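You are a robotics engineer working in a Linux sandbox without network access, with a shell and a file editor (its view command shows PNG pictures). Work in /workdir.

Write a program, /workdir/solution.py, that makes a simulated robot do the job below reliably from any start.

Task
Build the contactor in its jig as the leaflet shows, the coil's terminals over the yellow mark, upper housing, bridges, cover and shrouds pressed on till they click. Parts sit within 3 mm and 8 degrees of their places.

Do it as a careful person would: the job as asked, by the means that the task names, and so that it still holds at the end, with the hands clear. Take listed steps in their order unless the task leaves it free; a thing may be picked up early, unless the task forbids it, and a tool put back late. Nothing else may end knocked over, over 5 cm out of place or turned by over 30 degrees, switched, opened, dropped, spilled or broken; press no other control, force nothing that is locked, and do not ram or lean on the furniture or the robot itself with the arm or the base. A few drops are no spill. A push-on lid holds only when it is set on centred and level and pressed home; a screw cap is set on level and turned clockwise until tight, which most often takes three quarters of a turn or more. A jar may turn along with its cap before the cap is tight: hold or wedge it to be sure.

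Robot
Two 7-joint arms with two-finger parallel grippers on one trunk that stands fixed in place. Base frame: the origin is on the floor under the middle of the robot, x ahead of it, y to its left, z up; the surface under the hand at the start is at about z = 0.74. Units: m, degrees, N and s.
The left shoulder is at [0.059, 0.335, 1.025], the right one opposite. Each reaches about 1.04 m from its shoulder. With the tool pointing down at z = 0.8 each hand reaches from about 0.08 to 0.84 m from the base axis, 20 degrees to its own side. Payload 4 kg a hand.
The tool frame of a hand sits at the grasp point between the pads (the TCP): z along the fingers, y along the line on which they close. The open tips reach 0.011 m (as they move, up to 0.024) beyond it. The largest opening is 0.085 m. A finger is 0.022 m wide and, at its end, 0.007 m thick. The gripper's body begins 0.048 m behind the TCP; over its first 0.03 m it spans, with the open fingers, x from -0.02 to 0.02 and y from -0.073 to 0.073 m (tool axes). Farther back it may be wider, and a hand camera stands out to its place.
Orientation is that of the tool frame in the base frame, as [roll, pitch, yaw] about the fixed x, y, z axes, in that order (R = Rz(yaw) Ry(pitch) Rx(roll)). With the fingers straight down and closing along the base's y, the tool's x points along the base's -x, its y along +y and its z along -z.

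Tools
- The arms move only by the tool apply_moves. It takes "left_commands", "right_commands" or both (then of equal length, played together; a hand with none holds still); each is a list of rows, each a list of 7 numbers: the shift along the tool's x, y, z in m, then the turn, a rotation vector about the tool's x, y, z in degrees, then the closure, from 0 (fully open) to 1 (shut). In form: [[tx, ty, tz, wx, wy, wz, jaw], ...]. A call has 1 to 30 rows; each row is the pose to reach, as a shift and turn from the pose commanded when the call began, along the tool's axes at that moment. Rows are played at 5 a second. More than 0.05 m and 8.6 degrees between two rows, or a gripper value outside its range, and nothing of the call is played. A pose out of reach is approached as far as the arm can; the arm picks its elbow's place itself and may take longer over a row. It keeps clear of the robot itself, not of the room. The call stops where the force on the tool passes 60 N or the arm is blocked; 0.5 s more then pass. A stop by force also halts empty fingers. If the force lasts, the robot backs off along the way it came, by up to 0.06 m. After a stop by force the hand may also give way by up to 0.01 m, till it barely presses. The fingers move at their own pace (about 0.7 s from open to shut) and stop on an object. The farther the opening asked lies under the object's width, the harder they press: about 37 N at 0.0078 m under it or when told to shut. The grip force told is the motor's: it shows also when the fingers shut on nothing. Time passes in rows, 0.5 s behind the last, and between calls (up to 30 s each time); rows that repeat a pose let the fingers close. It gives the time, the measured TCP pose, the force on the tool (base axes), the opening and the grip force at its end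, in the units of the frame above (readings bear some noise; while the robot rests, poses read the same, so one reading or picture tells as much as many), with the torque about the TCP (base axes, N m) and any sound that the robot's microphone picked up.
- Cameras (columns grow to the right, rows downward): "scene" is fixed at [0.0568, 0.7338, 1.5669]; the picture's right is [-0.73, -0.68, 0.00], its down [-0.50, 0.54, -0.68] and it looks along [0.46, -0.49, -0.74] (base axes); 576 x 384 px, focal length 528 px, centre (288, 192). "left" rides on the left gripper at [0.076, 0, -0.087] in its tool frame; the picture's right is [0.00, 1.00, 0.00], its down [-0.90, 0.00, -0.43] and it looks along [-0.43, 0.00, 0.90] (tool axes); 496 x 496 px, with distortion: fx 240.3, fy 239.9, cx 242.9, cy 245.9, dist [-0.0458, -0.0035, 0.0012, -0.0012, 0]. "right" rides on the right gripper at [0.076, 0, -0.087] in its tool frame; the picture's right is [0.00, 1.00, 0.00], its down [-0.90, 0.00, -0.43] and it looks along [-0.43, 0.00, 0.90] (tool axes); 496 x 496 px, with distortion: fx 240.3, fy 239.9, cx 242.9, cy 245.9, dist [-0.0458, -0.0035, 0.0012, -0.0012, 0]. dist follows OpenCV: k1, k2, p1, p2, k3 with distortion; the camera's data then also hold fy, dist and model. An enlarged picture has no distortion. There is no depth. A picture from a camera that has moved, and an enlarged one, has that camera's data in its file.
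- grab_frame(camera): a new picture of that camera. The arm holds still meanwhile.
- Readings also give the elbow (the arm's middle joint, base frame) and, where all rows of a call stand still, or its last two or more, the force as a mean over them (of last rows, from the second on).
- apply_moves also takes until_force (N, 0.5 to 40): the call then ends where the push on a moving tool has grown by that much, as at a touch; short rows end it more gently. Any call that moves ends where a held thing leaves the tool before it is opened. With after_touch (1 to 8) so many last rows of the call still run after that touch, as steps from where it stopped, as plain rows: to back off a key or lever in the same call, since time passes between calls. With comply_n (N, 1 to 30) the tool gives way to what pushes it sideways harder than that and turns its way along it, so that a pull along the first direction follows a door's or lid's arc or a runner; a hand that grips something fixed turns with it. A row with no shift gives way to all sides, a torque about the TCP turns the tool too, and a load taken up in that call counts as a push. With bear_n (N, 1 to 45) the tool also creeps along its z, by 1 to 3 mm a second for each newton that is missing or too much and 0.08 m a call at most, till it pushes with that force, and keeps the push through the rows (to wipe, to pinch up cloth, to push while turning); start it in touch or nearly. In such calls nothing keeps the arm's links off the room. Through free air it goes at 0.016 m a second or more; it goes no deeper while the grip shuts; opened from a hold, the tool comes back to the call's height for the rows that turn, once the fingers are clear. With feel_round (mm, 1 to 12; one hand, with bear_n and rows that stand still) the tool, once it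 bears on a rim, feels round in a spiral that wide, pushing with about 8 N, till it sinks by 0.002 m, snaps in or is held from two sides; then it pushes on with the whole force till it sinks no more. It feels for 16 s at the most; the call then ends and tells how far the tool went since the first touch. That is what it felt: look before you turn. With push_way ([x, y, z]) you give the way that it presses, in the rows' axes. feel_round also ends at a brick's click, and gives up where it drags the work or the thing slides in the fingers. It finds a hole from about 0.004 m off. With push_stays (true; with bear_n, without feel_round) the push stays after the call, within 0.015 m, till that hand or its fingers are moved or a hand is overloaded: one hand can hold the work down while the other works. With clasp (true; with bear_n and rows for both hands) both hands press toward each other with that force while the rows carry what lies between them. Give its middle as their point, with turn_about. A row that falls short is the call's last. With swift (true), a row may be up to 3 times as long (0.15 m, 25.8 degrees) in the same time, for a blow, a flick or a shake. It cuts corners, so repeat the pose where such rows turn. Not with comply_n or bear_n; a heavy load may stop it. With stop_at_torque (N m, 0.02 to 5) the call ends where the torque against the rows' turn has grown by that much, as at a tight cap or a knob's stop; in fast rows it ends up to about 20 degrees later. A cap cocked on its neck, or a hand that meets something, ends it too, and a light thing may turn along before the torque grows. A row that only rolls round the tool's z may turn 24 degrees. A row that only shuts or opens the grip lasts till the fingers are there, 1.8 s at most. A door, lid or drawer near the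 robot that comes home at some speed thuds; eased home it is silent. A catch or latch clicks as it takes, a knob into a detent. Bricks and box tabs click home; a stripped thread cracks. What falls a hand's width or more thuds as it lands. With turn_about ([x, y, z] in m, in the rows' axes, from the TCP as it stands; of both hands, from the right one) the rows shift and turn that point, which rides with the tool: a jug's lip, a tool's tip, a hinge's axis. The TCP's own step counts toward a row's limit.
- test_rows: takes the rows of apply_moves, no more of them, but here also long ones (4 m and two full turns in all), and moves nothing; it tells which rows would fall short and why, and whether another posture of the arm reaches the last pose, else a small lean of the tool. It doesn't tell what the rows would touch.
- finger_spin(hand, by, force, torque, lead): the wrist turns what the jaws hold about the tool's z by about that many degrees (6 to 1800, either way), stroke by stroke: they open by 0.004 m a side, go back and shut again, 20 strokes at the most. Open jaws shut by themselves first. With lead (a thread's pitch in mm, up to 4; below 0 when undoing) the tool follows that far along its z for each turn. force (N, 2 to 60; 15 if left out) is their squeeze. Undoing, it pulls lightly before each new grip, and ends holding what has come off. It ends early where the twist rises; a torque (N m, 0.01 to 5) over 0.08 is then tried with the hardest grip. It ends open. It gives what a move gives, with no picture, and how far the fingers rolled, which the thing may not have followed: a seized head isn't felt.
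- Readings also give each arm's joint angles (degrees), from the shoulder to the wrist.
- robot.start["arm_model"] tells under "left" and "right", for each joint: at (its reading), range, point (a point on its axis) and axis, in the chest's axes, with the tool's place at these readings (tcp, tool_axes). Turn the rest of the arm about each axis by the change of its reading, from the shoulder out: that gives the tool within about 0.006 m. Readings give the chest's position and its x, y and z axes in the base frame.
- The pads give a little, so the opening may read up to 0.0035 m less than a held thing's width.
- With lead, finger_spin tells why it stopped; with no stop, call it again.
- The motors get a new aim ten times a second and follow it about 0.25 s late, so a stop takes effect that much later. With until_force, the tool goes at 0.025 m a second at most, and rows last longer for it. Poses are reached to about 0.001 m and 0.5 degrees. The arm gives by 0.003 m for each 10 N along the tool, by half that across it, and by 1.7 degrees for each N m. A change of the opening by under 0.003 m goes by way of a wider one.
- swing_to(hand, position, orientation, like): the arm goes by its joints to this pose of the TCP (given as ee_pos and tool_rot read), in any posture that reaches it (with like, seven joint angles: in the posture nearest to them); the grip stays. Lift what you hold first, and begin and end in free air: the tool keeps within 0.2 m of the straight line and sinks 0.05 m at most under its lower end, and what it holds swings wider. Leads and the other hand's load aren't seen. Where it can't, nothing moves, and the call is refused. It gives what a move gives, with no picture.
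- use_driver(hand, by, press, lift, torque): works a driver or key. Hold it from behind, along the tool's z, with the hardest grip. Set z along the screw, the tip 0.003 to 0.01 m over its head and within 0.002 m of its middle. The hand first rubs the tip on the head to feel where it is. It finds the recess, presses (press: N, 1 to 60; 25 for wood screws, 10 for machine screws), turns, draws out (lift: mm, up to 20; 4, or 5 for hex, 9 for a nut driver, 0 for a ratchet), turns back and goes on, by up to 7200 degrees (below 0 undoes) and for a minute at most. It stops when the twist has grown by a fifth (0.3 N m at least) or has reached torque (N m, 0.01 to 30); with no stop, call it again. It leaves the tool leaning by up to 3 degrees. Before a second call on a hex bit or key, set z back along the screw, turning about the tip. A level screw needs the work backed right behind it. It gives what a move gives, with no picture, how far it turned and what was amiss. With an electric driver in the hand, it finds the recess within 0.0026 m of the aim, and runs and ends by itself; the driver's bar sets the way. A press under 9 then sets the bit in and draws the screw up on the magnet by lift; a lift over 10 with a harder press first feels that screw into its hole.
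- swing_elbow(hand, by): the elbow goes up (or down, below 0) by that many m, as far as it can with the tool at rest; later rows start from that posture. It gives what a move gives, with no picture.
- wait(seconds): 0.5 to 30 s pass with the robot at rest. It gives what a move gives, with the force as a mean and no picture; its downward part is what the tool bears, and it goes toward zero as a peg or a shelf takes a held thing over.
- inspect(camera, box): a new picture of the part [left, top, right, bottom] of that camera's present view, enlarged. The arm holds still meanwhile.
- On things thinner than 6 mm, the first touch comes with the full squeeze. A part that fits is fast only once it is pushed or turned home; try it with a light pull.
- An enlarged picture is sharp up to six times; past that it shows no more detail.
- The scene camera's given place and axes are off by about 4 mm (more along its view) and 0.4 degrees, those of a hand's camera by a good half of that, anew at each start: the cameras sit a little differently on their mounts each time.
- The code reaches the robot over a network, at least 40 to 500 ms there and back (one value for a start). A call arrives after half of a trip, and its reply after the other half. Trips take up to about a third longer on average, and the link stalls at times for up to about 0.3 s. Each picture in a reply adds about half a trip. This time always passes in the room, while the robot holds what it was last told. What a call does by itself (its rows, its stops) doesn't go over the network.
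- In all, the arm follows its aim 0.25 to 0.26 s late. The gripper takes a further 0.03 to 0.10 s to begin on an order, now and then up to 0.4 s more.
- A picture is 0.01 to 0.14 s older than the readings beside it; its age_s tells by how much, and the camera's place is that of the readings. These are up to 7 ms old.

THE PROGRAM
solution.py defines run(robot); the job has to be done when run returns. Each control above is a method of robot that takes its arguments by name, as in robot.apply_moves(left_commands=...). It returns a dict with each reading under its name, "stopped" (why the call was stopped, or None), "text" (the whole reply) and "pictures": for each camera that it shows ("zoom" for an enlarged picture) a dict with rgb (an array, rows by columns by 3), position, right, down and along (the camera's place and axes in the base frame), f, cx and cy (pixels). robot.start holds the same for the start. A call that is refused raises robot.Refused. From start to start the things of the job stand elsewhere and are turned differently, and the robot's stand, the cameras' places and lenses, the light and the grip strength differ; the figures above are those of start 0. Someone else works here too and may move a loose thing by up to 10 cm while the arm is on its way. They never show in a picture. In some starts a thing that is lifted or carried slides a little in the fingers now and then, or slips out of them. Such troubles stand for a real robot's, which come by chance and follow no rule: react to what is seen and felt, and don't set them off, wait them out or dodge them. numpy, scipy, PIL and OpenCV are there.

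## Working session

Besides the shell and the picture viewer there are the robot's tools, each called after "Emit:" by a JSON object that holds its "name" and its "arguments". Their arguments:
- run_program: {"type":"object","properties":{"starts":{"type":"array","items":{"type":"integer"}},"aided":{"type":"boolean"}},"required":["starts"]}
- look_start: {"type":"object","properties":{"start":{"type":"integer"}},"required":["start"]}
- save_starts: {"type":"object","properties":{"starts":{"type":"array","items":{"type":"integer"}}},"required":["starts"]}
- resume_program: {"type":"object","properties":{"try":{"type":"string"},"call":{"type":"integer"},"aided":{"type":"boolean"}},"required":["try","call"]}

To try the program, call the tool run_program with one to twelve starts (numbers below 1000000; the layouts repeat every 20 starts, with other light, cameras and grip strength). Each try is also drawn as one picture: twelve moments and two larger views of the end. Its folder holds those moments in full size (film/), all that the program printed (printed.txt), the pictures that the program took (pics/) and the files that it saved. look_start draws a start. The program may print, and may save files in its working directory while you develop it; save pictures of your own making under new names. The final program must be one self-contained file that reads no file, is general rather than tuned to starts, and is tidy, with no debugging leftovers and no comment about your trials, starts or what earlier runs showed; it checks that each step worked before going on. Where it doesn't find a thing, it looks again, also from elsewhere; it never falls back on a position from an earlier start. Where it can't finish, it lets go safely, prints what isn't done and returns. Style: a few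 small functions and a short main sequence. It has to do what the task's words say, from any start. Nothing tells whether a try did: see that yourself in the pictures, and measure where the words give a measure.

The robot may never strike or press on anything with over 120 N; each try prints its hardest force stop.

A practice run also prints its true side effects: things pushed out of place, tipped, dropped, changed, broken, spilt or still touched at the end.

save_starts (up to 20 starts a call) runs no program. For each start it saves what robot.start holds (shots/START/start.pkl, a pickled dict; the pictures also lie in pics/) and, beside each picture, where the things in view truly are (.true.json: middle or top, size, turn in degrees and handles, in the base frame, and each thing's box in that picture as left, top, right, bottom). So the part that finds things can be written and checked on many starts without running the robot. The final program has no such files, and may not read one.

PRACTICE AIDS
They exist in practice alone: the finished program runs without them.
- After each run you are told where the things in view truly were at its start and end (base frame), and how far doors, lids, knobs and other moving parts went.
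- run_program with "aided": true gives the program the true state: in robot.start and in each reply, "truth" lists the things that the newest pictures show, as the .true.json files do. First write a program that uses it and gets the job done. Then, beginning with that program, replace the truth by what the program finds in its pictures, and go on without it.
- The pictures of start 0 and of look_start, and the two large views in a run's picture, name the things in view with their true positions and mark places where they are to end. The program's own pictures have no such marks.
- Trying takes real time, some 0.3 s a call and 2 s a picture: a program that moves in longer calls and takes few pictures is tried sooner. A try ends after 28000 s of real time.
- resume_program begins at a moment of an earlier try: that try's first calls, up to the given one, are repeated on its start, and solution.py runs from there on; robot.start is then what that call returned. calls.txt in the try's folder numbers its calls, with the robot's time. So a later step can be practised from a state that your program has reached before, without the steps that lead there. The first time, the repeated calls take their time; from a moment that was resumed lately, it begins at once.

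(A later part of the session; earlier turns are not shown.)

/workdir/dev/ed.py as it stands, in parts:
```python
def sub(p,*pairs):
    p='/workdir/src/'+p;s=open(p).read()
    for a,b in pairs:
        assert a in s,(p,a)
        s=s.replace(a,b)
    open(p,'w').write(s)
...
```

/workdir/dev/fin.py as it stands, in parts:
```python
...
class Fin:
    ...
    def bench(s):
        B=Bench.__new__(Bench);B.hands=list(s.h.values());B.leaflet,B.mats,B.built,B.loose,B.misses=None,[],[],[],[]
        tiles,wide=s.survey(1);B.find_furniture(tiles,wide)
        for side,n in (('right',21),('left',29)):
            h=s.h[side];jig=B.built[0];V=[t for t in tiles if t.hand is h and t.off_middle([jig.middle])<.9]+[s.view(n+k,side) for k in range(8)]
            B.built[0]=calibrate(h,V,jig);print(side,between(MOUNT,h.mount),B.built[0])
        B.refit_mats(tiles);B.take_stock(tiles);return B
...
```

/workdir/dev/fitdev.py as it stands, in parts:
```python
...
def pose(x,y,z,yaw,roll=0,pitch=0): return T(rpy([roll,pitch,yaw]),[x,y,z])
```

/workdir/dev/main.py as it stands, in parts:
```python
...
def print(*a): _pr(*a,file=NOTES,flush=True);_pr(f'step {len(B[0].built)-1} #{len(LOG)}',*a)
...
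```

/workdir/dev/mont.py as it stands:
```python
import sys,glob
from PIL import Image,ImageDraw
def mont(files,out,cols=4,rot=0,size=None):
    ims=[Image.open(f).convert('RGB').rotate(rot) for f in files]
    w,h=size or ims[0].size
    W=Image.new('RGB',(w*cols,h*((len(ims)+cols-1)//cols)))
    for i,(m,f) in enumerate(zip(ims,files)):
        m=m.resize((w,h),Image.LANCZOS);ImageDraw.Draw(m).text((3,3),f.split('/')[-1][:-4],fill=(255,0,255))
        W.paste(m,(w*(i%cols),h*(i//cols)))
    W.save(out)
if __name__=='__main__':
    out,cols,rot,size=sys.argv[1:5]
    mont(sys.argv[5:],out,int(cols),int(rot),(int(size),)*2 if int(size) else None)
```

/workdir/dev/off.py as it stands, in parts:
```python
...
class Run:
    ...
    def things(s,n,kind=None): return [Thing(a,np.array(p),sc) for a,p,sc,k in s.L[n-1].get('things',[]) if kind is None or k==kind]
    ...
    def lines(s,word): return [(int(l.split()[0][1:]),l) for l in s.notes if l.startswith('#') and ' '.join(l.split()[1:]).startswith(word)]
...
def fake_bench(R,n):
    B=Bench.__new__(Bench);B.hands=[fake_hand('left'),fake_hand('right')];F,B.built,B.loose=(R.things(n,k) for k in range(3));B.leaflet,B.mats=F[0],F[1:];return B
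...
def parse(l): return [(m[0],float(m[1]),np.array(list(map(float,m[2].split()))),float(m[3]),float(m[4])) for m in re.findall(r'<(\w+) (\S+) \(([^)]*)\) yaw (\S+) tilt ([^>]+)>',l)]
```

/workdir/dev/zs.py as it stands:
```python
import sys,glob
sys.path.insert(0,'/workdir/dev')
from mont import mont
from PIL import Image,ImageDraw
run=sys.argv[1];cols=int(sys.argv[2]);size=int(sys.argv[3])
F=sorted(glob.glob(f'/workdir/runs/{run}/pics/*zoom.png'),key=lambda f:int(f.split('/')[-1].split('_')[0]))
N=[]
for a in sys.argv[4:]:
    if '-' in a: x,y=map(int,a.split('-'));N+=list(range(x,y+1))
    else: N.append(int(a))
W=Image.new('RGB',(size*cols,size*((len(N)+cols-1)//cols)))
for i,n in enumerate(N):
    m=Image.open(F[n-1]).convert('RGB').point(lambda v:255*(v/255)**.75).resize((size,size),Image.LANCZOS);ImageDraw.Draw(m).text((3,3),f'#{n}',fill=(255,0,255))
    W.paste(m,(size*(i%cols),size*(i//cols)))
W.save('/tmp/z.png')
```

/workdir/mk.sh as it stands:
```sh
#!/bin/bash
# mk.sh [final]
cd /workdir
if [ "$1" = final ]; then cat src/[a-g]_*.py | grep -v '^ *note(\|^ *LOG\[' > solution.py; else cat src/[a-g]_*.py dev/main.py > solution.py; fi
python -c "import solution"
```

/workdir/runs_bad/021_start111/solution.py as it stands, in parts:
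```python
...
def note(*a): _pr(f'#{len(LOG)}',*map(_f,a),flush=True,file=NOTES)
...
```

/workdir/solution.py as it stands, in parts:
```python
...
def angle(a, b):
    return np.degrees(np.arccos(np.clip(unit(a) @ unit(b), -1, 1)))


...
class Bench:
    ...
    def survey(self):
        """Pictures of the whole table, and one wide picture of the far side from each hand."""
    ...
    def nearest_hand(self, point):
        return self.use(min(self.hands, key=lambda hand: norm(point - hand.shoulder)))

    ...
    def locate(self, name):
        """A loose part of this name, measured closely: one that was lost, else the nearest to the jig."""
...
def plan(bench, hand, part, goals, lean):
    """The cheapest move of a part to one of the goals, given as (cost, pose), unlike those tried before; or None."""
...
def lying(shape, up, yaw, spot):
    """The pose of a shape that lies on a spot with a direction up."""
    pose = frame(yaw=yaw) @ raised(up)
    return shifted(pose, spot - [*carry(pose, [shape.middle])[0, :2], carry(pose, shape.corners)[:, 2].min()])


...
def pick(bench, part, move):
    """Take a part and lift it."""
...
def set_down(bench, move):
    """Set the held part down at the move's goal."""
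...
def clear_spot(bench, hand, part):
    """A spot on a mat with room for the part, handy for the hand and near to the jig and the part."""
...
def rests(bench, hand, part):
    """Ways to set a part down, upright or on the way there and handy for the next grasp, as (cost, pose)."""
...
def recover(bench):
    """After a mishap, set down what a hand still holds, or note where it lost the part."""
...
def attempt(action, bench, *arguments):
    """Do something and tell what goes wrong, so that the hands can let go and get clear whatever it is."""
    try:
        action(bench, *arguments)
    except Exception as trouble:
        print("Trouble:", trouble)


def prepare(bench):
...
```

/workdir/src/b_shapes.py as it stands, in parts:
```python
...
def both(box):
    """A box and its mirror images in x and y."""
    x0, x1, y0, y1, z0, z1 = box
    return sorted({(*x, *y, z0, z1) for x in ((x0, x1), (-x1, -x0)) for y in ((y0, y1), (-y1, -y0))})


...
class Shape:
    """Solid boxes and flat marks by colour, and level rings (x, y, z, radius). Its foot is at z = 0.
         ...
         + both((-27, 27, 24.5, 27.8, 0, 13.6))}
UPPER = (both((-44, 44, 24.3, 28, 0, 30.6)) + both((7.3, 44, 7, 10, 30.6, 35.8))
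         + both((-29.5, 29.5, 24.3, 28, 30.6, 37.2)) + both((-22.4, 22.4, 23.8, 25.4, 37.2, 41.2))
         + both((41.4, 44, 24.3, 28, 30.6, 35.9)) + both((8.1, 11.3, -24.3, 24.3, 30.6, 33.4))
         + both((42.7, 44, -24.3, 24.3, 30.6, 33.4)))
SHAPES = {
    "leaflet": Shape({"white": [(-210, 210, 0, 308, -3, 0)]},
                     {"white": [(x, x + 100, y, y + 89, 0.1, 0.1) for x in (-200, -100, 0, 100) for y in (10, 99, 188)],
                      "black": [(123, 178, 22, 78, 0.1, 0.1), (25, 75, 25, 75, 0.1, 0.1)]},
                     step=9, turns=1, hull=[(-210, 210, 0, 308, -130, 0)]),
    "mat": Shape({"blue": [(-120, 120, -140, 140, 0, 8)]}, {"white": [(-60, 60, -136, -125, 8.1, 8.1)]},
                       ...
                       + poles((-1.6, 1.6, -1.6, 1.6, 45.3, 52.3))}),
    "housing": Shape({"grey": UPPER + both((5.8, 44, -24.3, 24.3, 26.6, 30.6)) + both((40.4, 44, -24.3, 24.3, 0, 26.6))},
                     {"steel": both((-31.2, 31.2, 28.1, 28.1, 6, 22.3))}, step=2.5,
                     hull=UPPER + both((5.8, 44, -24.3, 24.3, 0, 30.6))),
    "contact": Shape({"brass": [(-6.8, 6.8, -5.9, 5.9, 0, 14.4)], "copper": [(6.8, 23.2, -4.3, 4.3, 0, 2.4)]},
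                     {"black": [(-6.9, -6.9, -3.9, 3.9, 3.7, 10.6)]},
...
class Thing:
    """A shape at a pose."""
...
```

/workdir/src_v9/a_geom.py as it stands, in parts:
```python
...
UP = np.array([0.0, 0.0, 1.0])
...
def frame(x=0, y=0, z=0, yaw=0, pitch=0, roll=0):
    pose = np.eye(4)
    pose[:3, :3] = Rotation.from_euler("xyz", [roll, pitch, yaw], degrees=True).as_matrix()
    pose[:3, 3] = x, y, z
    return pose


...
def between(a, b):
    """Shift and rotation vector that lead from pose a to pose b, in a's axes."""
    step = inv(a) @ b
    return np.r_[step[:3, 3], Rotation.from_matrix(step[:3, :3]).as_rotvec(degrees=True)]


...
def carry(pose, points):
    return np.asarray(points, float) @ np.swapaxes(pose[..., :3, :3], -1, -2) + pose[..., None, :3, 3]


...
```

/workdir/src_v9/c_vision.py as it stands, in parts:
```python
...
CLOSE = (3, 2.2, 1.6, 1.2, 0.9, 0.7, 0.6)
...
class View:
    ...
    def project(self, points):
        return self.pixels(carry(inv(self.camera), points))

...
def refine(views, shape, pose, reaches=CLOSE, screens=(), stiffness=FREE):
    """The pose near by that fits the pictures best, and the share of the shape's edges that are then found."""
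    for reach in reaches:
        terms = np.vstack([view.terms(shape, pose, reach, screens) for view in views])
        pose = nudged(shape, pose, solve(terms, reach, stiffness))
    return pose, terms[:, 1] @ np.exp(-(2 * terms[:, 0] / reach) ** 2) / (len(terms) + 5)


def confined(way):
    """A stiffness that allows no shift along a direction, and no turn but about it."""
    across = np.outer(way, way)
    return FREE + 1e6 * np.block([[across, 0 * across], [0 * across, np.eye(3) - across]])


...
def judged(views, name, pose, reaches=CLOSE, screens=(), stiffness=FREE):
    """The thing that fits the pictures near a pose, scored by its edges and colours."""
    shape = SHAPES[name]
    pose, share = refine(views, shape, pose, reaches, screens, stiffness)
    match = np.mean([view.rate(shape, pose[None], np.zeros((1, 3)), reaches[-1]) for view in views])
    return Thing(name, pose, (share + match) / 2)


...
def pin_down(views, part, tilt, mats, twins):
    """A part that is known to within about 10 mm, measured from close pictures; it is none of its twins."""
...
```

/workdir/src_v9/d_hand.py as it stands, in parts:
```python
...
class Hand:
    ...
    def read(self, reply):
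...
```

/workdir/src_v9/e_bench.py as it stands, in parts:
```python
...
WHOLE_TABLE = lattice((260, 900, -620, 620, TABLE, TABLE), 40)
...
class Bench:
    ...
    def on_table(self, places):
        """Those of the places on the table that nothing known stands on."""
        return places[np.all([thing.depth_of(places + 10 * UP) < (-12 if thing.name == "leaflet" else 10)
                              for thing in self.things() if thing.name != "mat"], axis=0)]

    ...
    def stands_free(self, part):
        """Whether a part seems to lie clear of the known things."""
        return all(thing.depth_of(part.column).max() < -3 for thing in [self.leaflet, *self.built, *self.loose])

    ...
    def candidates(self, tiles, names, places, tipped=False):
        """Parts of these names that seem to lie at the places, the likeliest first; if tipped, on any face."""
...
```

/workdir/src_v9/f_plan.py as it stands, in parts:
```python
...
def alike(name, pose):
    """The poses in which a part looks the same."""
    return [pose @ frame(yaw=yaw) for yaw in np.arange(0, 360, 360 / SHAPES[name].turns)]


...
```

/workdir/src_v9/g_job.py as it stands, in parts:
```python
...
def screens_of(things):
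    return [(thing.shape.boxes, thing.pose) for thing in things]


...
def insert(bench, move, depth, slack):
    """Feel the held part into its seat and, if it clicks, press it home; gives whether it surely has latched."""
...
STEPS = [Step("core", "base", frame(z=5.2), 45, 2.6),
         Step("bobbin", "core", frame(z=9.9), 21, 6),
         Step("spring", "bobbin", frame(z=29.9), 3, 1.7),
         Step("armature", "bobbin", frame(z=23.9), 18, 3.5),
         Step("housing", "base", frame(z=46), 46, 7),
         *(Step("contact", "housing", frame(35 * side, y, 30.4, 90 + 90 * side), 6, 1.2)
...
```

View /tmp/z.png

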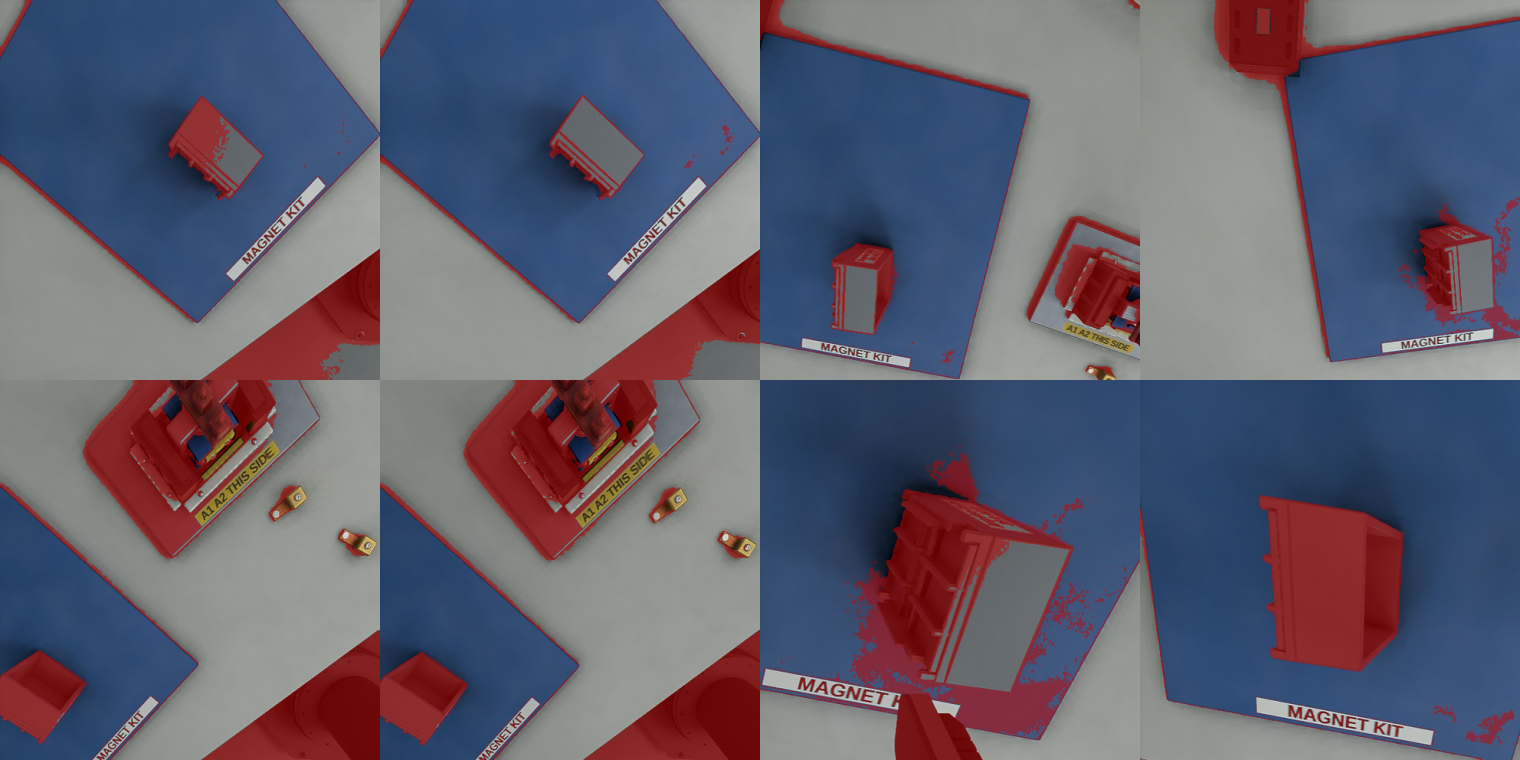

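```bash
cd /workdir; python - <<'E'
import sys; sys.path.insert(0,'dev')
from ed import sub
sub('b_shapes.py', ('''    "housing": Shape({"grey": UPPER + both((5.8, 44, -24.3, 24.3, 26.6, 30.6)) + both((40.4, 44, -24.3, 24.3, 0, 26.6))},
                     {"steel": both((-31.2, 31.2, 28.1, 28.1, 6, 22.3))}, step=2.5,
                     hull=UPPER + both((5.8, 44, -24.3, 24.3, 0, 30.6))),
''','''    "housing": Shape({"grey": DECK, "steel": WALLS}, {"steel": both((-31.2, 31.2, 28.1, 28.1, 6, 22.3))}, step=2.5,
                     hull=DECK + both((-44, 44, 24.3, 28, 0, 30.6)) + both((5.8, 44, -24.3, 24.3, 0, 26.6))),
'''),
('''UPPER = (both((-44, 44, 24.3, 28, 0, 30.6)) + both((7.3, 44, 7, 10, 30.6, 35.8))
         + both((-29.5, 29.5, 24.3, 28, 30.6, 37.2)) + both((-22.4, 22.4, 23.8, 25.4, 37.2, 41.2))
         + both((41.4, 44, 24.3, 28, 30.6, 35.9)) + both((8.1, 11.3, -24.3, 24.3, 30.6, 33.4))
         + both((42.7, 44, -24.3, 24.3, 30.6, 33.4)))
''','''WALLS = both((-44, 44, 24.3, 28, 0, 30.6)) + both((40.4, 44, -24.3, 24.3, 0, 26.6))
DECK = (both((5.8, 44, -24.3, 24.3, 26.6, 30.6)) + both((7.3, 44, 7, 10, 30.6, 35.8))
        + both((-29.5, 29.5, 24.3, 28, 30.6, 37.2)) + both((-22.4, 22.4, 23.8, 25.4, 37.2, 41.2))
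        + both((41.4, 44, 24.3, 28, 30.6, 35.9)) + both((8.1, 11.3, -24.3, 24.3, 30.6, 33.4))
        + both((42.7, 44, -24.3, 24.3, 30.6, 33.4)))
'''))
E
time python /tmp/t4.py 75 117 153 191 -213; python /tmp/t5.py | grep -v "views 2" | cut -c1-200
```

```text
75 34s (640,-10):0.48x (637,83):0.48x (640,-14):0.46x (649,-38):0.44x TRUE:0.44 (635,0):0.43x (651,-36):0.41x (840,-8):0.41 (679,5):0.40x
117 35s TRUE:0.56 (639,-11):0.49x (634,0):0.48x (637,83):0.48x (640,0):0.47x TRUE:0.45 (651,-36):0.43x (649,-38):0.43x (680,-6):0.41x
153 30s TRUE:0.58 TRUE:0.53 (755,431):0.50x (639,-15):0.46x (638,-14):0.46x (638,-15):0.44x (638,-6):0.44x (679,11):0.44x (385,0):0.42 (396,-1):0.41 (643,0):0.41x (648,0):0.40x
191 25s TRUE:0.58 (763,431):0.54x TRUE:0.50 (634,89):0.50x (612,80):0.50x (619,-32):0.48x (633,-16):0.46x (666,94):0.45x (655,91):0.42x (611,-39):0.40x
close 213 [582.03 280.15 801.84] <housing 0.54 (576.8 276.4 792.0) yaw -34.3 tilt 90.0> possible True
75 19s
   views 1: true ranks [0, 152] [np.float64(0.44), np.float64(0.1)] among free [0, 136] top (577,276)0.44 (283,-236)0.29 (756,448)0.29 (836,-31)0.29 (308,51)0.29 (308,-54)0.29 (316,206)0.27 (651,-102)
117 19s
   views 1: true ranks [0, 203] [np.float64(0.44), np.float64(0.05)] among free [0, 185] top (577,276)0.44 (288,-233)0.30 (753,448)0.30 (651,-102)0.30 (308,48)0.29 (836,-31)0.29 (683,-102)0.28 (305,-4
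153 11s
   views 1: true ranks [1, 76] [np.float64(0.43), np.float64(0.15)] among free [0, 62] top (574,279)0.43 (283,0)0.32 (248,-3)0.30 (382,-6)0.29 (479,260)0.29 (366,-320)0.29 (382,11)0.29 (260,8)0.29 (26
191 13s
   views 1: true ranks [0, 18] [np.float64(0.47), np.float64(0.26)] among free [0, 15] top (574,279)0.47 (763,-331)0.34 (760,425)0.34 (334,-283)0.32 (760,-160)0.32 (768,-288)0.31 (759,428)0.30 (286,24
111 760 <housing 0.20 (642.4 21.9 760.6) yaw 87.8 tilt 0.0> False
111 780 <housing 0.21 (642.6 25.7 760.6) yaw -92.1 tilt 0.0> False
111 800 <housing 0.22 (648.0 21.6 760.6) yaw -93.3 tilt 0.0> False
111 820 <housing 0.24 (642.0 24.3 760.6) yaw 91.7 tilt 180.0> False
109 760 <housing 0.25 (640.9 30.1 760.6) yaw -92.7 tilt 180.0> False
109 780 <housing 0.25 (639.2 22.0 760.6) yaw 90.0 tilt 180.0> False
109 800 <housing 0.25 (643.9 25.8 760.6) yaw -90.6 tilt 180.0> False
109 820 <housing 0.22 (627.8 10.1 846.1) yaw 136.5 tilt 93.1> True
real	1m5.022s
user	2m7.465s
sys	0m1.101s
```

```bash
cd /workdir; ls -d runs/03[0-4]* runs/02[6-9]*; cat > /tmp/t7.py <<'E'
import sys;sys.path.insert(0,'/workdir/dev')
from off import *
from multiprocessing import Pool
cv2.setNumThreads(1)
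NEW=SHAPES['housing']
OLD=Shape({"grey": both((5.8, 44, -24.3, 24.3, 0, 30.6)) + both((-44, 44, 24.3, 28, 0, 30.6))
                      + both((7.3, 44, 7, 10, 30.6, 35.8)) + both((-29.5, 29.5, 24.3, 28, 30.6, 37.2))
                      + both((-22.4, 22.4, 23.8, 25.4, 37.2, 41.2)) + both((41.4, 44, 24.3, 28, 30.6, 35.9))
                      + both((8.1, 11.3, -24.3, 24.3, 30.6, 33.4)) + both((42.7, 44, -24.3, 24.3, 30.6, 33.4))},
                     {"steel": both((-31.2, 31.2, 28.1, 28.1, 6, 22.3))}, step=2.5)
def job(run):
    R=Run(run);out=[run]
    try:
        first=R.lines('== 0')[0][0];tiles=[R[n] for n in range(1,21)];tiles=[t for t in tiles if t.f>300]
        n,l=[(n,l) for n,l in R.lines('close <housing') if parse(l)[1][1]>.3][0];V=[R[n-1],R[n]]
        m=R.lines('== 5')[0][0];W=[R[m-1],R[m]];k=R.lines('== 4')[0][0];U=[R[k-1],R[k]];ll=[a for a,_ in R.lines('last look') if a>n][0]
    except Exception as e: return run+' skipped'
    res=[]
    for S in OLD,NEW:
        SHAPES['housing']=S;B=fake_bench(R,first+1);B.misses=[];true=[p for p in B.loose if p.name=='housing'][0];B.loose=[]
        C=[c for c in B.candidates(tiles,['housing'],B.on_table(WHOLE_TABLE)) if B.stands_free(c)]
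        t=max([c.score for c in C if norm(c.middle-true.middle)<12],default=0);f=max([c.score for c in C if norm(c.middle-true.middle)>=12],default=0)
        part=[p for p in R.things(n,2) if p.name=='housing'][0];seen=pin_down(V,part,18,B.mats,[])
        last=refine([R[ll]],S,seen.pose)[1]
        B=fake_bench(R,m+1);h=B.built[-1];seat=B.built[0].pose@STEPS[4].place;seat=min(alike('housing',seat),key=lambda p:norm(between(p,h.pose)));sc=screens_of(B.things(but=h))
        on=judged(W,'housing',seat,CLOSE,sc);offj=judged(U,'housing',seat,CLOSE,sc);host=refine(W,S,seat,CLOSE[2:],screens_of(B.things()),confined(UP))[0]
        res.append((seen,host));out.append(f'stock {t:.2f}/{f:.2f} close {seen.score:.2f} last {last:.2f} seat {on.score:.2f}/{offj.score:.2f} |')
    d=min((between(p,res[1][0].pose) for p in alike('housing',res[0][0].pose)),key=norm)
    out.append(f'd {norm(d[:3]):.2f}mm {norm(d[3:]):.2f}deg host {norm(between(res[0][1],res[1][1])):.2f}')
    return ' '.join(out)
with Pool(2) as Q: print('\n'.join(Q.map(job,[os.path.basename(r) for r in sys.argv[1:]],1))) if (os:=__import__('os')) else 0
E
time python /tmp/t7.py runs/033* runs/032* runs/031*
```

```text
runs/026_start0
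runs/027_start0
runs/027_start11
runs/027_start13
runs/027_start14
runs/027_start2
runs/027_start3
runs/027_start8
runs/028_start11
runs/028_start2
runs/029_start11
runs/029_start13
runs/029_start2
runs/030_start11
runs/030_start13
runs/030_start2
runs/031_start11
runs/031_start13
runs/031_start2
runs/032_start10
runs/032_start12
runs/032_start14
runs/032_start16
runs/032_start5
runs/032_start9
runs/033_start201
runs/033_start204
runs/033_start206
runs/033_start207
runs/033_start216
runs/033_start217
runs/033_start218
runs/034_start1
runs/034_start18
runs/034_start206
runs/034_start4multiprocessing.pool.RemoteTraceback: 
"""
Traceback (most recent call last):
  File "/tmp/t7.py", line 23, in job
    part=[p for p in R.things(n,2) if p.name=='housing'][0];seen=pin_down(V,part,18,B.mats,[])
         ~~~~~~~~~~~~~~~~~~~~~~~~~~~~~~~~~~~~~~~~~~~~~~~^^^
IndexError: list index out of range
"""

The above exception was the direct cause of the following exception:

Traceback (most recent call last):
  File "/tmp/t7.py", line 31, in <module>
    with Pool(2) as Q: print('\n'.join(Q.map(job,[os.path.basename(r) for r in sys.argv[1:]],1))) if (os:=__import__('os')) else 0
                                       ~~~~~^^^^^^^^^^^^^^^^^^^^^^^^^^^^^^^^^^^^^^^^^^^^^^^^^^^
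IndexError: list index out of range

real	2m57.656s
user	5m47.230s
sys	0m1.030s
```

```bash
cd /workdir; python - <<'E'
s=open('/tmp/t7.py').read()
s=s.replace("part=[p for p in R.things(n,2) if p.name=='housing'][0];","q=parse(l)[0];part=Thing('housing',frame(*q[2]-S.middle,q[3]));")
s=s.replace("with Pool(2) as Q: print('\\n'.join(Q.map(job,[os.path.basename(r) for r in sys.argv[1:]],1))) if (os:=__import__('os')) else 0","""import os
def safe(r):
    try: return job(r)
    except Exception as e: return r+' '+repr(e)
with Pool(2) as Q:
    for x in Q.imap(safe,[os.path.basename(r) for r in sys.argv[1:]]): print(x,flush=True)""")
open('/tmp/t7.py','w').write(s)
E
time python /tmp/t7.py runs/033* runs/032* runs/031*
```

```text
033_start201 stock 0.59/0.00 close 0.53 last 0.71 seat 0.56/0.13 | stock 0.61/0.00 close 0.54 last 0.72 seat 0.57/0.13 | d 0.01mm 0.01deg host 0.01
033_start204 stock 0.56/0.00 close 0.54 last 0.64 seat 0.56/0.12 | stock 0.54/0.00 close 0.55 last 0.64 seat 0.56/0.10 | d 0.02mm 0.04deg host 0.02
033_start206 skipped
033_start207 stock 0.57/0.00 close 0.52 last 0.67 seat 0.59/0.09 | stock 0.57/0.00 close 0.51 last 0.69 seat 0.59/0.07 | d 0.02mm 0.01deg host 0.04
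033_start216 stock 0.63/0.00 close 0.62 last 0.68 seat 0.61/0.13 | stock 0.65/0.00 close 0.62 last 0.69 seat 0.60/0.16 | d 0.14mm 0.10deg host 0.01
033_start217 stock 0.55/0.00 close 0.52 last 0.61 seat 0.59/0.10 | stock 0.55/0.42 close 0.54 last 0.62 seat 0.59/0.11 | d 0.80mm 1.03deg host 0.01
033_start218 stock 0.58/0.00 close 0.57 last 0.67 seat 0.55/0.12 | stock 0.60/0.41 close 0.59 last 0.69 seat 0.55/0.10 | d 0.61mm 0.95deg host 0.00
032_start10 stock 0.63/0.00 close 0.58 last 0.69 seat 0.60/0.13 | stock 0.63/0.00 close 0.59 last 0.69 seat 0.59/0.11 | d 0.03mm 0.00deg host 0.01
032_start12 stock 0.66/0.00 close 0.58 last 0.68 seat 0.57/0.14 | stock 0.58/0.00 close 0.59 last 0.68 seat 0.57/0.10 | d 0.01mm 0.00deg host 0.02
032_start14 stock 0.53/0.00 close 0.61 last 0.67 seat 0.54/0.15 | stock 0.58/0.00 close 0.62 last 0.67 seat 0.55/0.13 | d 0.17mm 0.29deg host 0.01
032_start16 skipped
032_start5 stock 0.58/0.00 close 0.55 last 0.69 seat 0.57/0.11 | stock 0.55/0.00 close 0.57 last 0.69 seat 0.57/0.09 | d 0.02mm 0.00deg host 0.01
032_start9 stock 0.60/0.00 close 0.55 last 0.59 seat 0.58/0.07 | stock 0.61/0.00 close 0.57 last 0.59 seat 0.59/0.08 | d 0.19mm 0.23deg host 0.01
031_start11 stock 0.55/0.40 close 0.57 last 0.69 seat 0.59/0.11 | stock 0.56/0.40 close 0.59 last 0.71 seat 0.57/0.09 | d 0.03mm 0.03deg host 0.02
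031_start13 stock 0.57/0.00 close 0.55 last 0.67 seat 0.54/0.12 | stock 0.60/0.00 close 0.57 last 0.69 seat 0.55/0.10 | d 0.02mm 0.01deg host 0.03
031_start2 stock 0.55/0.00 close 0.55 last 0.68 seat 0.57/0.11 | stock 0.58/0.00 close 0.59 last 0.68 seat 0.58/0.07 | d 1.10mm 1.70deg host 0.01
real	3m25.464s
user	6m43.283s
sys	0m1.159s
```

```bash
cd /workdir; for f in runs/*/notes.txt; do grep -H " lost <" $f | cut -c1-110 | sed 's/notes.txt://'; done | sed 's/runs\///' | awk '{print $1,$3}' | tr '\n' ';'; echo; grep -h "close <" runs/0[23]*/notes.txt | python -c "
import sys,re
for l in sys.stdin:
    m=re.findall(r'<(\w+) (\S+) \(([^)]*)\) yaw (\S+) tilt ([^>]+)>',l)
    if len(m)==2 and float(m[1][4])>45 and float(m[1][1])>.28 and m[1][0] in ('core','cover','armature','bobbin','shroud','housing'): print(m[1][0],m[1][1],m[1][4],end='; ')
"; cat dev/force.py
```

```text
014_start0/#34 <core;015_start3/#115 <contact;015_start3/#120 <contact;017_start3/#34 <core;017_start9/#34 <core;017_start9/#69 <housing;022_start15/#79 <housing;022_start16/#40 <core;022_start16/#148 <bridge;022_start3/#124 <contact;023_start0/#125 <bridge;023_start3/#73 <housing;023_start9/#101 <contact;027_start0/#92 <contact;027_start3/#87 <contact;027_start3/#113 <contact;032_start16/#45 <core;032_start5/#58 <bobbin;033_start216/#61 <armature;033_start216/#193 <shroud;033_start217/#69 <armature;034_start1/#47 <bobbin;034_start1/#104 <armature;034_start18/#47 <bobbin;034_start18/#72 <armature;034_start18/#200 <contact;034_start18/#254 <bridge;034_start206/#47 <bobbin;034_start206/#109 <armature;034_start206/#167 <contact;034_start206/#209 <contact;034_start206/#288 <contact;034_start4/#47 <bobbin;034_start4/#102 <armature;
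housing 0.57 90.0; housing 0.51 90.0; shroud 0.53 180.0; shroud 0.49 80.7; shroud 0.55 80.7; core 0.31 90.0; core 0.46 89.7; bobbin 0.57 168.6; bobbin 0.49 90.0; bobbin 0.47 180.0; bobbin 0.47 90.0; armature 0.45 58.8; armature 0.53 133.0; armature 0.51 133.0; armature 0.55 90.0; shroud 0.55 80.7; armature 0.50 133.0; armature 0.46 90.0; armature 0.51 133.0; armature 0.51 90.0; bobbin 0.55 90.0; bobbin 0.56 90.0; armature 0.47 58.8; armature 0.47 58.8; armature 0.49 58.8; bobbin 0.51 75.4; bobbin 0.41 180.0; bobbin 0.39 90.0; armature 0.51 58.8; bobbin 0.51 178.7; bobbin 0.55 90.0; 
_ins=insert;DROPPED=set()
def insert(bench,move,depth,slack):
    n=len(bench.built)-1;hand=move.hand
    if n in (1,3,9,11) and n not in DROPPED:
        DROPPED.add(n)
        off={1:(4,7,0),3:(-8,3,0),9:(11,6,0),11:(10,14,0)}[n]
        hand.travel(shifted(move.goal,(depth+14)*UP+off)@inv(move.held),bench.things())
        note('FORCED DROP')
        hand.set_opening(hand.width+12);hand.slide(shifted(hand.pose,25*UP));hand.set_opening(0)
        raise Trouble('forced drop')
    return _ins(bench,move,depth,slack)
```

```bash
cd /workdir; cat > dev/flip.py <<'E'


def lay(bench,name,ups):
    for _ in range(3):
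        recover(bench);part=bench.locate(name);hand=bench.nearest_hand(part.middle);spot=clear_spot(bench,hand,part)
        if min(angle(part.pose[2,:3],u) for u in ups)<15: return part
        move=plan(bench,hand,part,[(0,lying(part.shape,np.array(u,float),yaw,spot)) for u in ups for yaw in range(0,360,20)],54)
        note('lay',name,bool(move))
        if not move: return part
        try: pick(bench,part,move);set_down(bench,move)
        except Trouble as t: note('T',t)
    return part
def refind(bench,part):
    bench.loose=[p for p in bench.loose if p.name!=part.name];bench.vain_searches=0
    tiles=bench.survey()[0]
    C=[c for c in bench.candidates(tiles,[part.name],bench.on_table(WHOLE_TABLE),True) if bench.stands_free(c)]
    note('REFIND',part,C[:5]);bench.loose.append(part);part.tipped=True
def stand(bench,name):
    for _ in range(6):
        recover(bench);part=bench.locate(name);hand=bench.nearest_hand(part.middle)
        if part.tilt<15: return note('STANDS',part)
        move=plan(bench,hand,part,rests(bench,hand,part),42);note('stand',bool(move))
        if not move: return
        try: pick(bench,part,move);set_down(bench,move)
        except Trouble as t: note('T',t)
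def one(bench,name,sides):
    bench.tried=[]
    refind(bench,lay(bench,name,sides));refind(bench,lay(bench,name,[(0,0,-1)]));stand(bench,name)
def build(bench):
    prepare(bench)
    attempt(one,bench,'cover',[(1,0,0),(-1,0,0)])
    attempt(one,bench,'core',[(0,1,0),(0,-1,0)])
E
./mk.sh; cat dev/flip.py >> solution.py; python -c "import solution" && echo ok
```

```text
ok
```

Emit:
{"name": "run_program", "arguments": {"starts": [1], "aided": true}}

```text
start 1: the program ran to its end; ended at 983 s after 445 calls; force stops 0; side effects: none; picture: runs/036_start1/film.png
truly, at the start (base frame, m): magnet core middle [0.332, -0.007, 0.755], turned -111.0 degrees; blue bobbin middle [0.489, 0.099, 0.761], turned -61.0 degrees; return spring middle [0.353, 0.19, 0.754], turned 161.0 degrees; red armature middle [0.301, 0.326, 0.77], turned -159.0 degrees; fixed contact middle [0.388, -0.117, 0.747], turned -165.0 degrees; fixed contact middle [0.532, -0.383, 0.755], turned 177.0 degrees; fixed contact middle [0.373, -0.034, 0.747], turned 92.0 degrees; fixed contact middle [0.369, 0.055, 0.747], turned 171.0 degrees; fixed contact middle [0.303, -0.113, 0.747], turned 12.0 degrees; fixed contact middle [0.546, -0.135, 0.746], turned -125.0 degrees; upper housing middle [0.542, 0.192, 0.768], turned -92.0 degrees; contact bridge middle [0.312, -0.415, 0.751], turned 54.0 degrees; contact bridge middle [0.278, -0.31, 0.747], turned -7.0 degrees; contact bridge middle [0.287, -0.364, 0.747], turned 61.0 degrees; arc cover middle [0.75, 0.255, 0.751], turned 152.0 degrees; terminal shroud middle [0.338, -0.166, 0.755], turned 83.0 degrees
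truly, at the end (base frame, m): magnet core middle [0.464, -0.21, 0.763], turned -160.0 degrees; blue bobbin middle [0.489, 0.099, 0.761], turned -62.0 degrees; return spring middle [0.353, 0.19, 0.754], turned 161.0 degrees; red armature middle [0.301, 0.326, 0.77], turned -159.0 degrees; fixed contact middle [0.388, -0.117, 0.747], turned -165.0 degrees; fixed contact middle [0.532, -0.383, 0.755], turned 177.0 degrees; fixed contact middle [0.373, -0.034, 0.747], turned 92.0 degrees; fixed contact middle [0.369, 0.055, 0.747], turned 171.0 degrees; fixed contact middle [0.303, -0.113, 0.747], turned 12.0 degrees; fixed contact middle [0.546, -0.135, 0.746], turned -125.0 degrees; upper housing middle [0.542, 0.192, 0.768], turned -92.0 degrees; contact bridge middle [0.312, -0.415, 0.751], turned 54.0 degrees; contact bridge middle [0.278, -0.31, 0.747], turned -7.0 degrees; contact bridge middle [0.287, -0.364, 0.747], turned 61.0 degrees; arc cover middle [0.55, 0.321, 0.774], turned 101.0 degrees; terminal shroud middle [0.338, -0.166, 0.755], turned 83.0 degrees
step 0 #172 Not fitted: core, bobbin, spring, armature, housing, contact, contact, contact, contact, contact, contact, bridge, bridge, bridge, cover, shroud, shroud
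```

```bash
cd /workdir; grep -v '   step\|swung\|FELL\|host\|flat\|yellow' runs/036_start1/notes.txt | cut -c1-420 | tail -n +2
```

```text
#38 close <cover 0.62 (750.0 255.6 750.7) yaw 151.7 tilt 0.5> <cover 0.59 (749.7 255.2 750.9) yaw 151.9 tilt 0.0>
#38 lay cover True
#39 last look 0.80 0.10
#39 picked 56.10 55.60 [1.2 0.1 0.4] [-0.3  0.6  0.1 -0.1  0.1 -0.1]
#40 set down [ 0.4 -0.  -1.1 -0.2 -0.   0.1] [ 0.1 -1.2  0.2]
#42 close <cover 1.00 (550.7 316.2 774.7) yaw 150.0 tilt 90.0> <cover 0.60 (550.2 316.4 774.3) yaw 167.0 tilt 90.0>
#62 REFIND <cover 0.60 (550.2 316.4 774.3) yaw 167.0 tilt 90.0> (<cover 0.66 (248.8 251.1 772.1) yaw 146.6 tilt 107.1> <cover 0.61 (550.2 316.2 773.8) yaw -85.1 tilt 90.4> <cover 0.60 (550.0 316.4 773.7) yaw -76.4 tilt 90.5> <cover 0.60 (249.9 12.2 775.4) yaw 29.4 tilt 106.7> <cover 0.60 (251.5 -0.6 780.4) yaw 153.9 tilt 106.7>)
#64 close <cover 0.60 (550.2 316.4 774.3) yaw 167.0 tilt 90.0> <cover 0.64 (550.7 315.7 774.3) yaw -118.4 tilt 90.0>
#64 lay cover True
#65 last look 0.93 0.67
#65 picked 56.20 55.60 [-0.2  0.5  0.2] [ 0.5  0.1 -0.2  0.1  0.1  0.1]
#66 set down [ 0.1  1.1 -0.6  0.  -0.  -0.2] [0.4 0.7 0.8]
#68 close <cover 1.00 (551.2 315.4 759.5) yaw 90.2 tilt 180.0> <cover 0.63 (550.6 314.9 758.9) yaw 90.2 tilt 180.0>
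#88 REFIND <cover 0.63 (550.6 314.9 758.9) yaw 90.2 tilt 180.0> (<cover 0.71 (551.7 314.4 760.6) yaw 90.2 tilt 179.2> <cover 0.71 (551.6 314.4 760.7) yaw -89.8 tilt 179.2> <cover 0.65 (551.7 319.3 757.0) yaw -89.7 tilt 171.7> <cover 0.64 (551.3 316.8 757.9) yaw 0.5 tilt 172.2> <cover 0.63 (550.3 318.7 756.7) yaw 0.4 tilt 172.5>)
#90 close <cover 0.63 (550.6 314.9 758.9) yaw 90.2 tilt 180.0> <cover 0.63 (551.4 314.6 758.9) yaw 90.4 tilt 180.0>
#90 stand True
#91 last look 0.83 0.63
#91 picked 55.70 55.60 [-0.5  0.4  3.2] [-0.5  0.8 -0.8 -0.  -0.1  0.2]
#92 set down [ 1.5  0.4 -0.9  0.4  0.3 -0.2] [-0.5 -0.9  0.9]
#94 close <cover 1.00 (549.7 315.9 777.5) yaw -78.6 tilt 99.7> <cover 0.60 (548.7 322.1 774.3) yaw -87.7 tilt 90.0>
#94 stand True
#95 last look 0.54 0.37
#95 picked 56.00 55.60 [-0.2  0.5 -0.1] [ 0.2  0.5 -0.1  0.2 -0.   0.1]
#96 set down [-0.2  0.6  0.7 -0.   0.2  0.2] [-0.3 -1.   0.5]
#98 close <cover 1.00 (550.3 311.1 767.8) yaw 100.3 tilt 19.8> <cover 0.63 (549.2 315.1 758.9) yaw -79.8 tilt 180.0>
#98 stand True
#99 last look 0.85 0.12
#99 picked 56.10 55.60 [0.6 0.2 0.6] [ 0.6 -0.8 -0.5  0.1 -0.3  0.1]
#100 set down [ 0.9 -0.8 -0.3 -0.1  0.1  0.2] [ 0.7  0.  -0.6]
#102 close <cover 1.00 (551.0 315.2 775.3) yaw 126.9 tilt 89.9> <cover 0.66 (551.4 315.0 774.3) yaw 12.5 tilt 90.0>
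#102 stand True
#103 last look 0.85 0.96
#103 picked 55.80 55.60 [ 1.  -1.1  1.3] [-0.1  0.   0.1 -0.1 -0.1 -0. ]
#104 set down [-0.1 -0.6  0.9  0.   0.3 -0.2] [0.  0.3 0. ]
#106 close <cover 1.00 (551.5 311.4 768.1) yaw 99.8 tilt 19.7> <cover 0.56 (551.1 314.5 758.9) yaw -80.1 tilt 180.0>
#106 stand True
#107 last look 0.90 0.11
#107 picked 56.00 55.60 [-0.5 -0.5  0.1] [-0.6  0.1 -0.2 -0.1 -0.   0. ]
#108 set down [ 1.   0.7 -0.5  0.1 -0.  -0. ] [-0.4  0.2  0.5]
#110 close <cover 1.00 (549.8 316.1 776.8) yaw -119.9 tilt 100.0> <cover -0.11 (562.6 332.4 758.9) yaw 78.6 tilt 180.0>
#111 search cover [549.8 316.1 776.8] 1 49
#113 close <cover 0.72 (571.4 357.2 756.1) yaw 59.0 tilt 170.7> <cover 0.66 (571.8 357.2 758.9) yaw 59.2 tilt 180.0>
#113 stand True
#114 last look 0.84 0.27
#114 picked 56.00 55.60 [-0.2 -0.7 -0.2] [-0.4 -0.2  0.1  0.1 -0.3 -0.1]
#115 set down [ 0.4 -0.5  0.4 -0.1 -0.   0.1] [-0.6 -0.2  0.9]
#117 close <core 0.64 (331.7 -7.0 754.3) yaw -110.3 tilt 1.7> <core 0.45 (332.1 -6.9 754.8) yaw -110.6 tilt 0.0>
#117 lay core True
#118 last look 0.62 0.32
#118 picked 52.20 51.60 [-0.1  0.2 -0.3] [-0.2  0.1  0.6 -0.2 -0.1  0.4]
#119 set down [-0.3  0.1 -0.5 -0.2  0.1  0.2] [-0.1  0.3 -1. ]
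#121 close <core 1.00 (469.6 -225.6 754.6) yaw -0.1 tilt 90.2> <core 0.42 (469.7 -225.7 754.7) yaw -179.5 tilt 90.0>
#141 REFIND <core 0.42 (469.7 -225.7 754.7) yaw -179.5 tilt 90.0> (<core 0.50 (471.0 -224.9 760.7) yaw -178.8 tilt 167.1> <core 0.47 (470.5 -224.9 758.9) yaw -177.6 tilt 78.9> <core 0.62 (326.1 240.7 760.6) yaw 91.4 tilt 18.5> <core 0.61 (330.6 -296.7 763.4) yaw -90.3 tilt 7.1> <core 0.61 (327.9 236.1 770.0) yaw 91.5 tilt 17.0>)
#143 close <core 0.42 (469.7 -225.7 754.7) yaw -179.5 tilt 90.0> <core 0.34 (470.2 -220.6 752.6) yaw -178.8 tilt 5.6>
#143 lay core False
#163 REFIND <core 0.34 (470.2 -220.6 752.6) yaw -178.8 tilt 5.6> (<core 0.55 (471.6 -224.8 754.8) yaw -177.1 tilt 83.0> <core 0.48 (470.8 -224.8 761.3) yaw -179.3 tilt 166.6> <core 0.62 (330.9 -296.2 764.5) yaw -89.8 tilt 6.1> <core 0.61 (325.8 236.5 754.7) yaw 91.4 tilt 2.5> <core 0.60 (330.3 -297.4 755.9) yaw 91.8 tilt 8.2>)
#165 close <core 0.34 (470.2 -220.6 752.6) yaw -178.8 tilt 5.6> <core 0.22 (471.5 -222.6 762.7) yaw 0.6 tilt 0.0>
#166 search core [ 470.2 -220.6  752.6] 1 49
#168 close <core 0.71 (470.4 -226.0 750.3) yaw -179.8 tilt 94.6> <core 0.34 (471.1 -223.2 748.5) yaw 0.3 tilt 173.1>
#168 stand True
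#169 last look 0.43 0.15
#169 picked 51.90 51.60 [-0.7  0.2  0.3] [ 0.1  0.2  0.2 -0.  -0.1 -0. ]
#170 set down [ 0.1  4.  -1.7  0.3 -0.1  0. ] [ 0.5  0.2 -0.3]
#172 close <core 1.00 (469.5 -224.0 763.8) yaw 19.8 tilt 110.3> <core 0.44 (463.6 -210.6 762.7) yaw -160.7 tilt 0.0>
#172 STANDS <core 0.44 (463.6 -210.6 762.7) yaw -160.7 tilt 0.0>
Not fitted: core, bobbin, spring, armature, housing, contact, contact, contact, contact, contact, contact, bridge, bridge, bridge, cover, shroud, shroud
#172 real 1040.72 cpu 183.70 MB 557
```

```bash
cd /workdir; python dev/zs.py 036_start1 6 255 41 42 63 64 67 68 89 90 93 94 101 102 120 121 142 143 164 165 167 168 171 172 116 117
```

```text
(no output)
```

View /tmp/z.png

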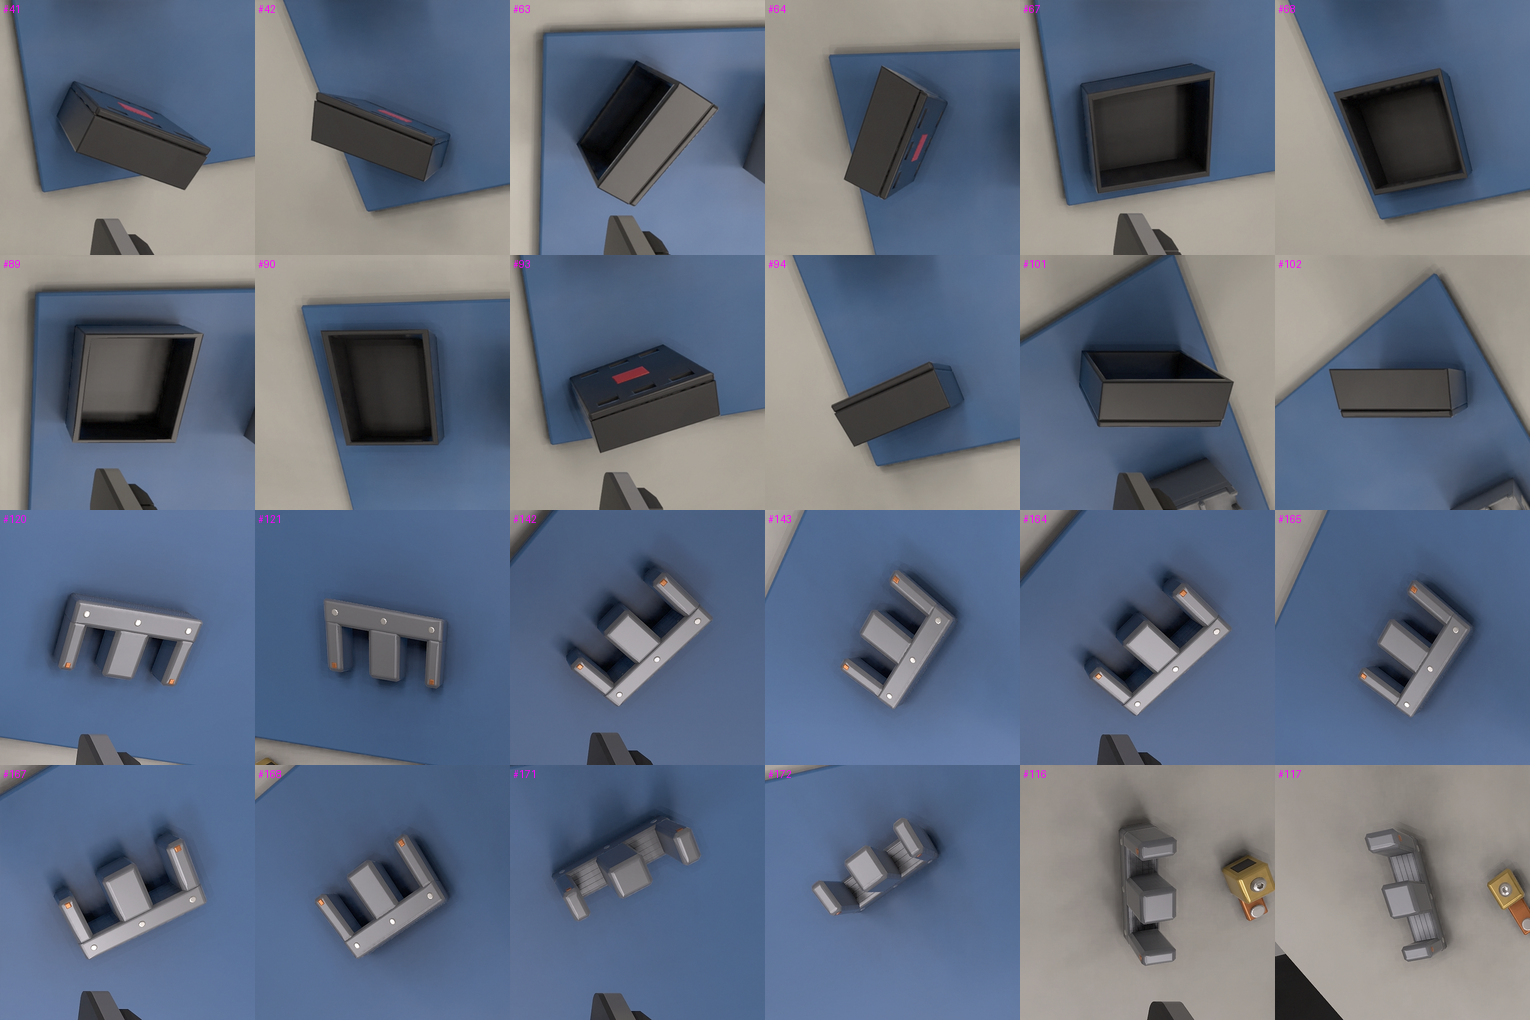

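```bash
cd /workdir; cat > /tmp/t8.py <<'E'
import sys;sys.path.insert(0,'/workdir/dev')
from off import *
R=Run('036_start1')
print([t for t in R.L[67]['truth'] if 'cover' in t['name']] if isinstance(R.L[67]['truth'],list) else R.L[67]['truth'].keys())
def rect(v,P,o,u,w,hu,hw,s=8):
    a=(np.arange(2*hu*s)+.5)/s-hu;b=(np.arange(2*hw*s)+.5)/s-hw
    X=np.array(o)+a[None,:,None]*np.array(u)+b[:,None,None]*np.array(w)
    q=np.float32(v.project(carry(P,X.reshape(-1,3)))).reshape(len(b),len(a),2);im=cv2.remap(v.rgb,q,None,cv2.INTER_CUBIC);im=(255*(im/255.)**.45).astype(np.uint8)
    for t in range(-30,31,10):
        cv2.putText(im,str(t),(int((t+hu)*s),10),0,.35,(255,0,255),1)
        for r in range(-30,31,10): cv2.drawMarker(im,(int((t+hu)*s),int((r+hw)*s)),(0,255,0),0,5);cv2.putText(im,str(r),(1,int((r+hw)*s)),0,.35,(255,0,255),1)
    return im
get=lambda n:[t for t in R.things(n,2) if t.name=='cover'][0].pose
P=get(91);Q=get(43)
ims=[rect(R[89],P,(0,0,0),(1,0,0),(0,1,0),32,32),rect(R[90],P,(0,0,0),(1,0,0),(0,1,0),32,32),rect(R[89],P,(0,0,19),(1,0,0),(0,1,0),32,32),rect(R[90],P,(0,0,19),(1,0,0),(0,1,0),32,32),
 rect(R[41],Q,(26.3*np.sign(Q[2,0]),0,0),(0,1,0),(0,0,1),32,32),rect(R[63],Q,(26.3*np.sign(Q[2,0]),0,0),(0,1,0),(0,0,1),32,32)]
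cv2.imwrite('/tmp/z.png',np.vstack([np.hstack(ims[:3]),np.hstack(ims[3:])])[...,::-1])
E
python /tmp/t8.py
```

```text
[{'name': 'arc cover', 'centre': [0.551, 0.315, 0.759], 'size': [0.053, 0.056, 0.022], 'yaw': 90.0, 'tilt': 180, 'foot_top_z': [0.748, 0.77]}]Traceback (most recent call last):
  File "/tmp/t8.py", line 14, in <module>
    P=get(91);Q=get(43)
                ~~~^^^^
  File "/tmp/t8.py", line 13, in <lambda>
    get=lambda n:[t for t in R.things(n,2) if t.name=='cover'][0].pose
                 ~~~~~~~~~~~~~~~~~~~~~~~~~~~~~~~~~~~~~~~~~~~~~^^^
IndexError: list index out of range
```

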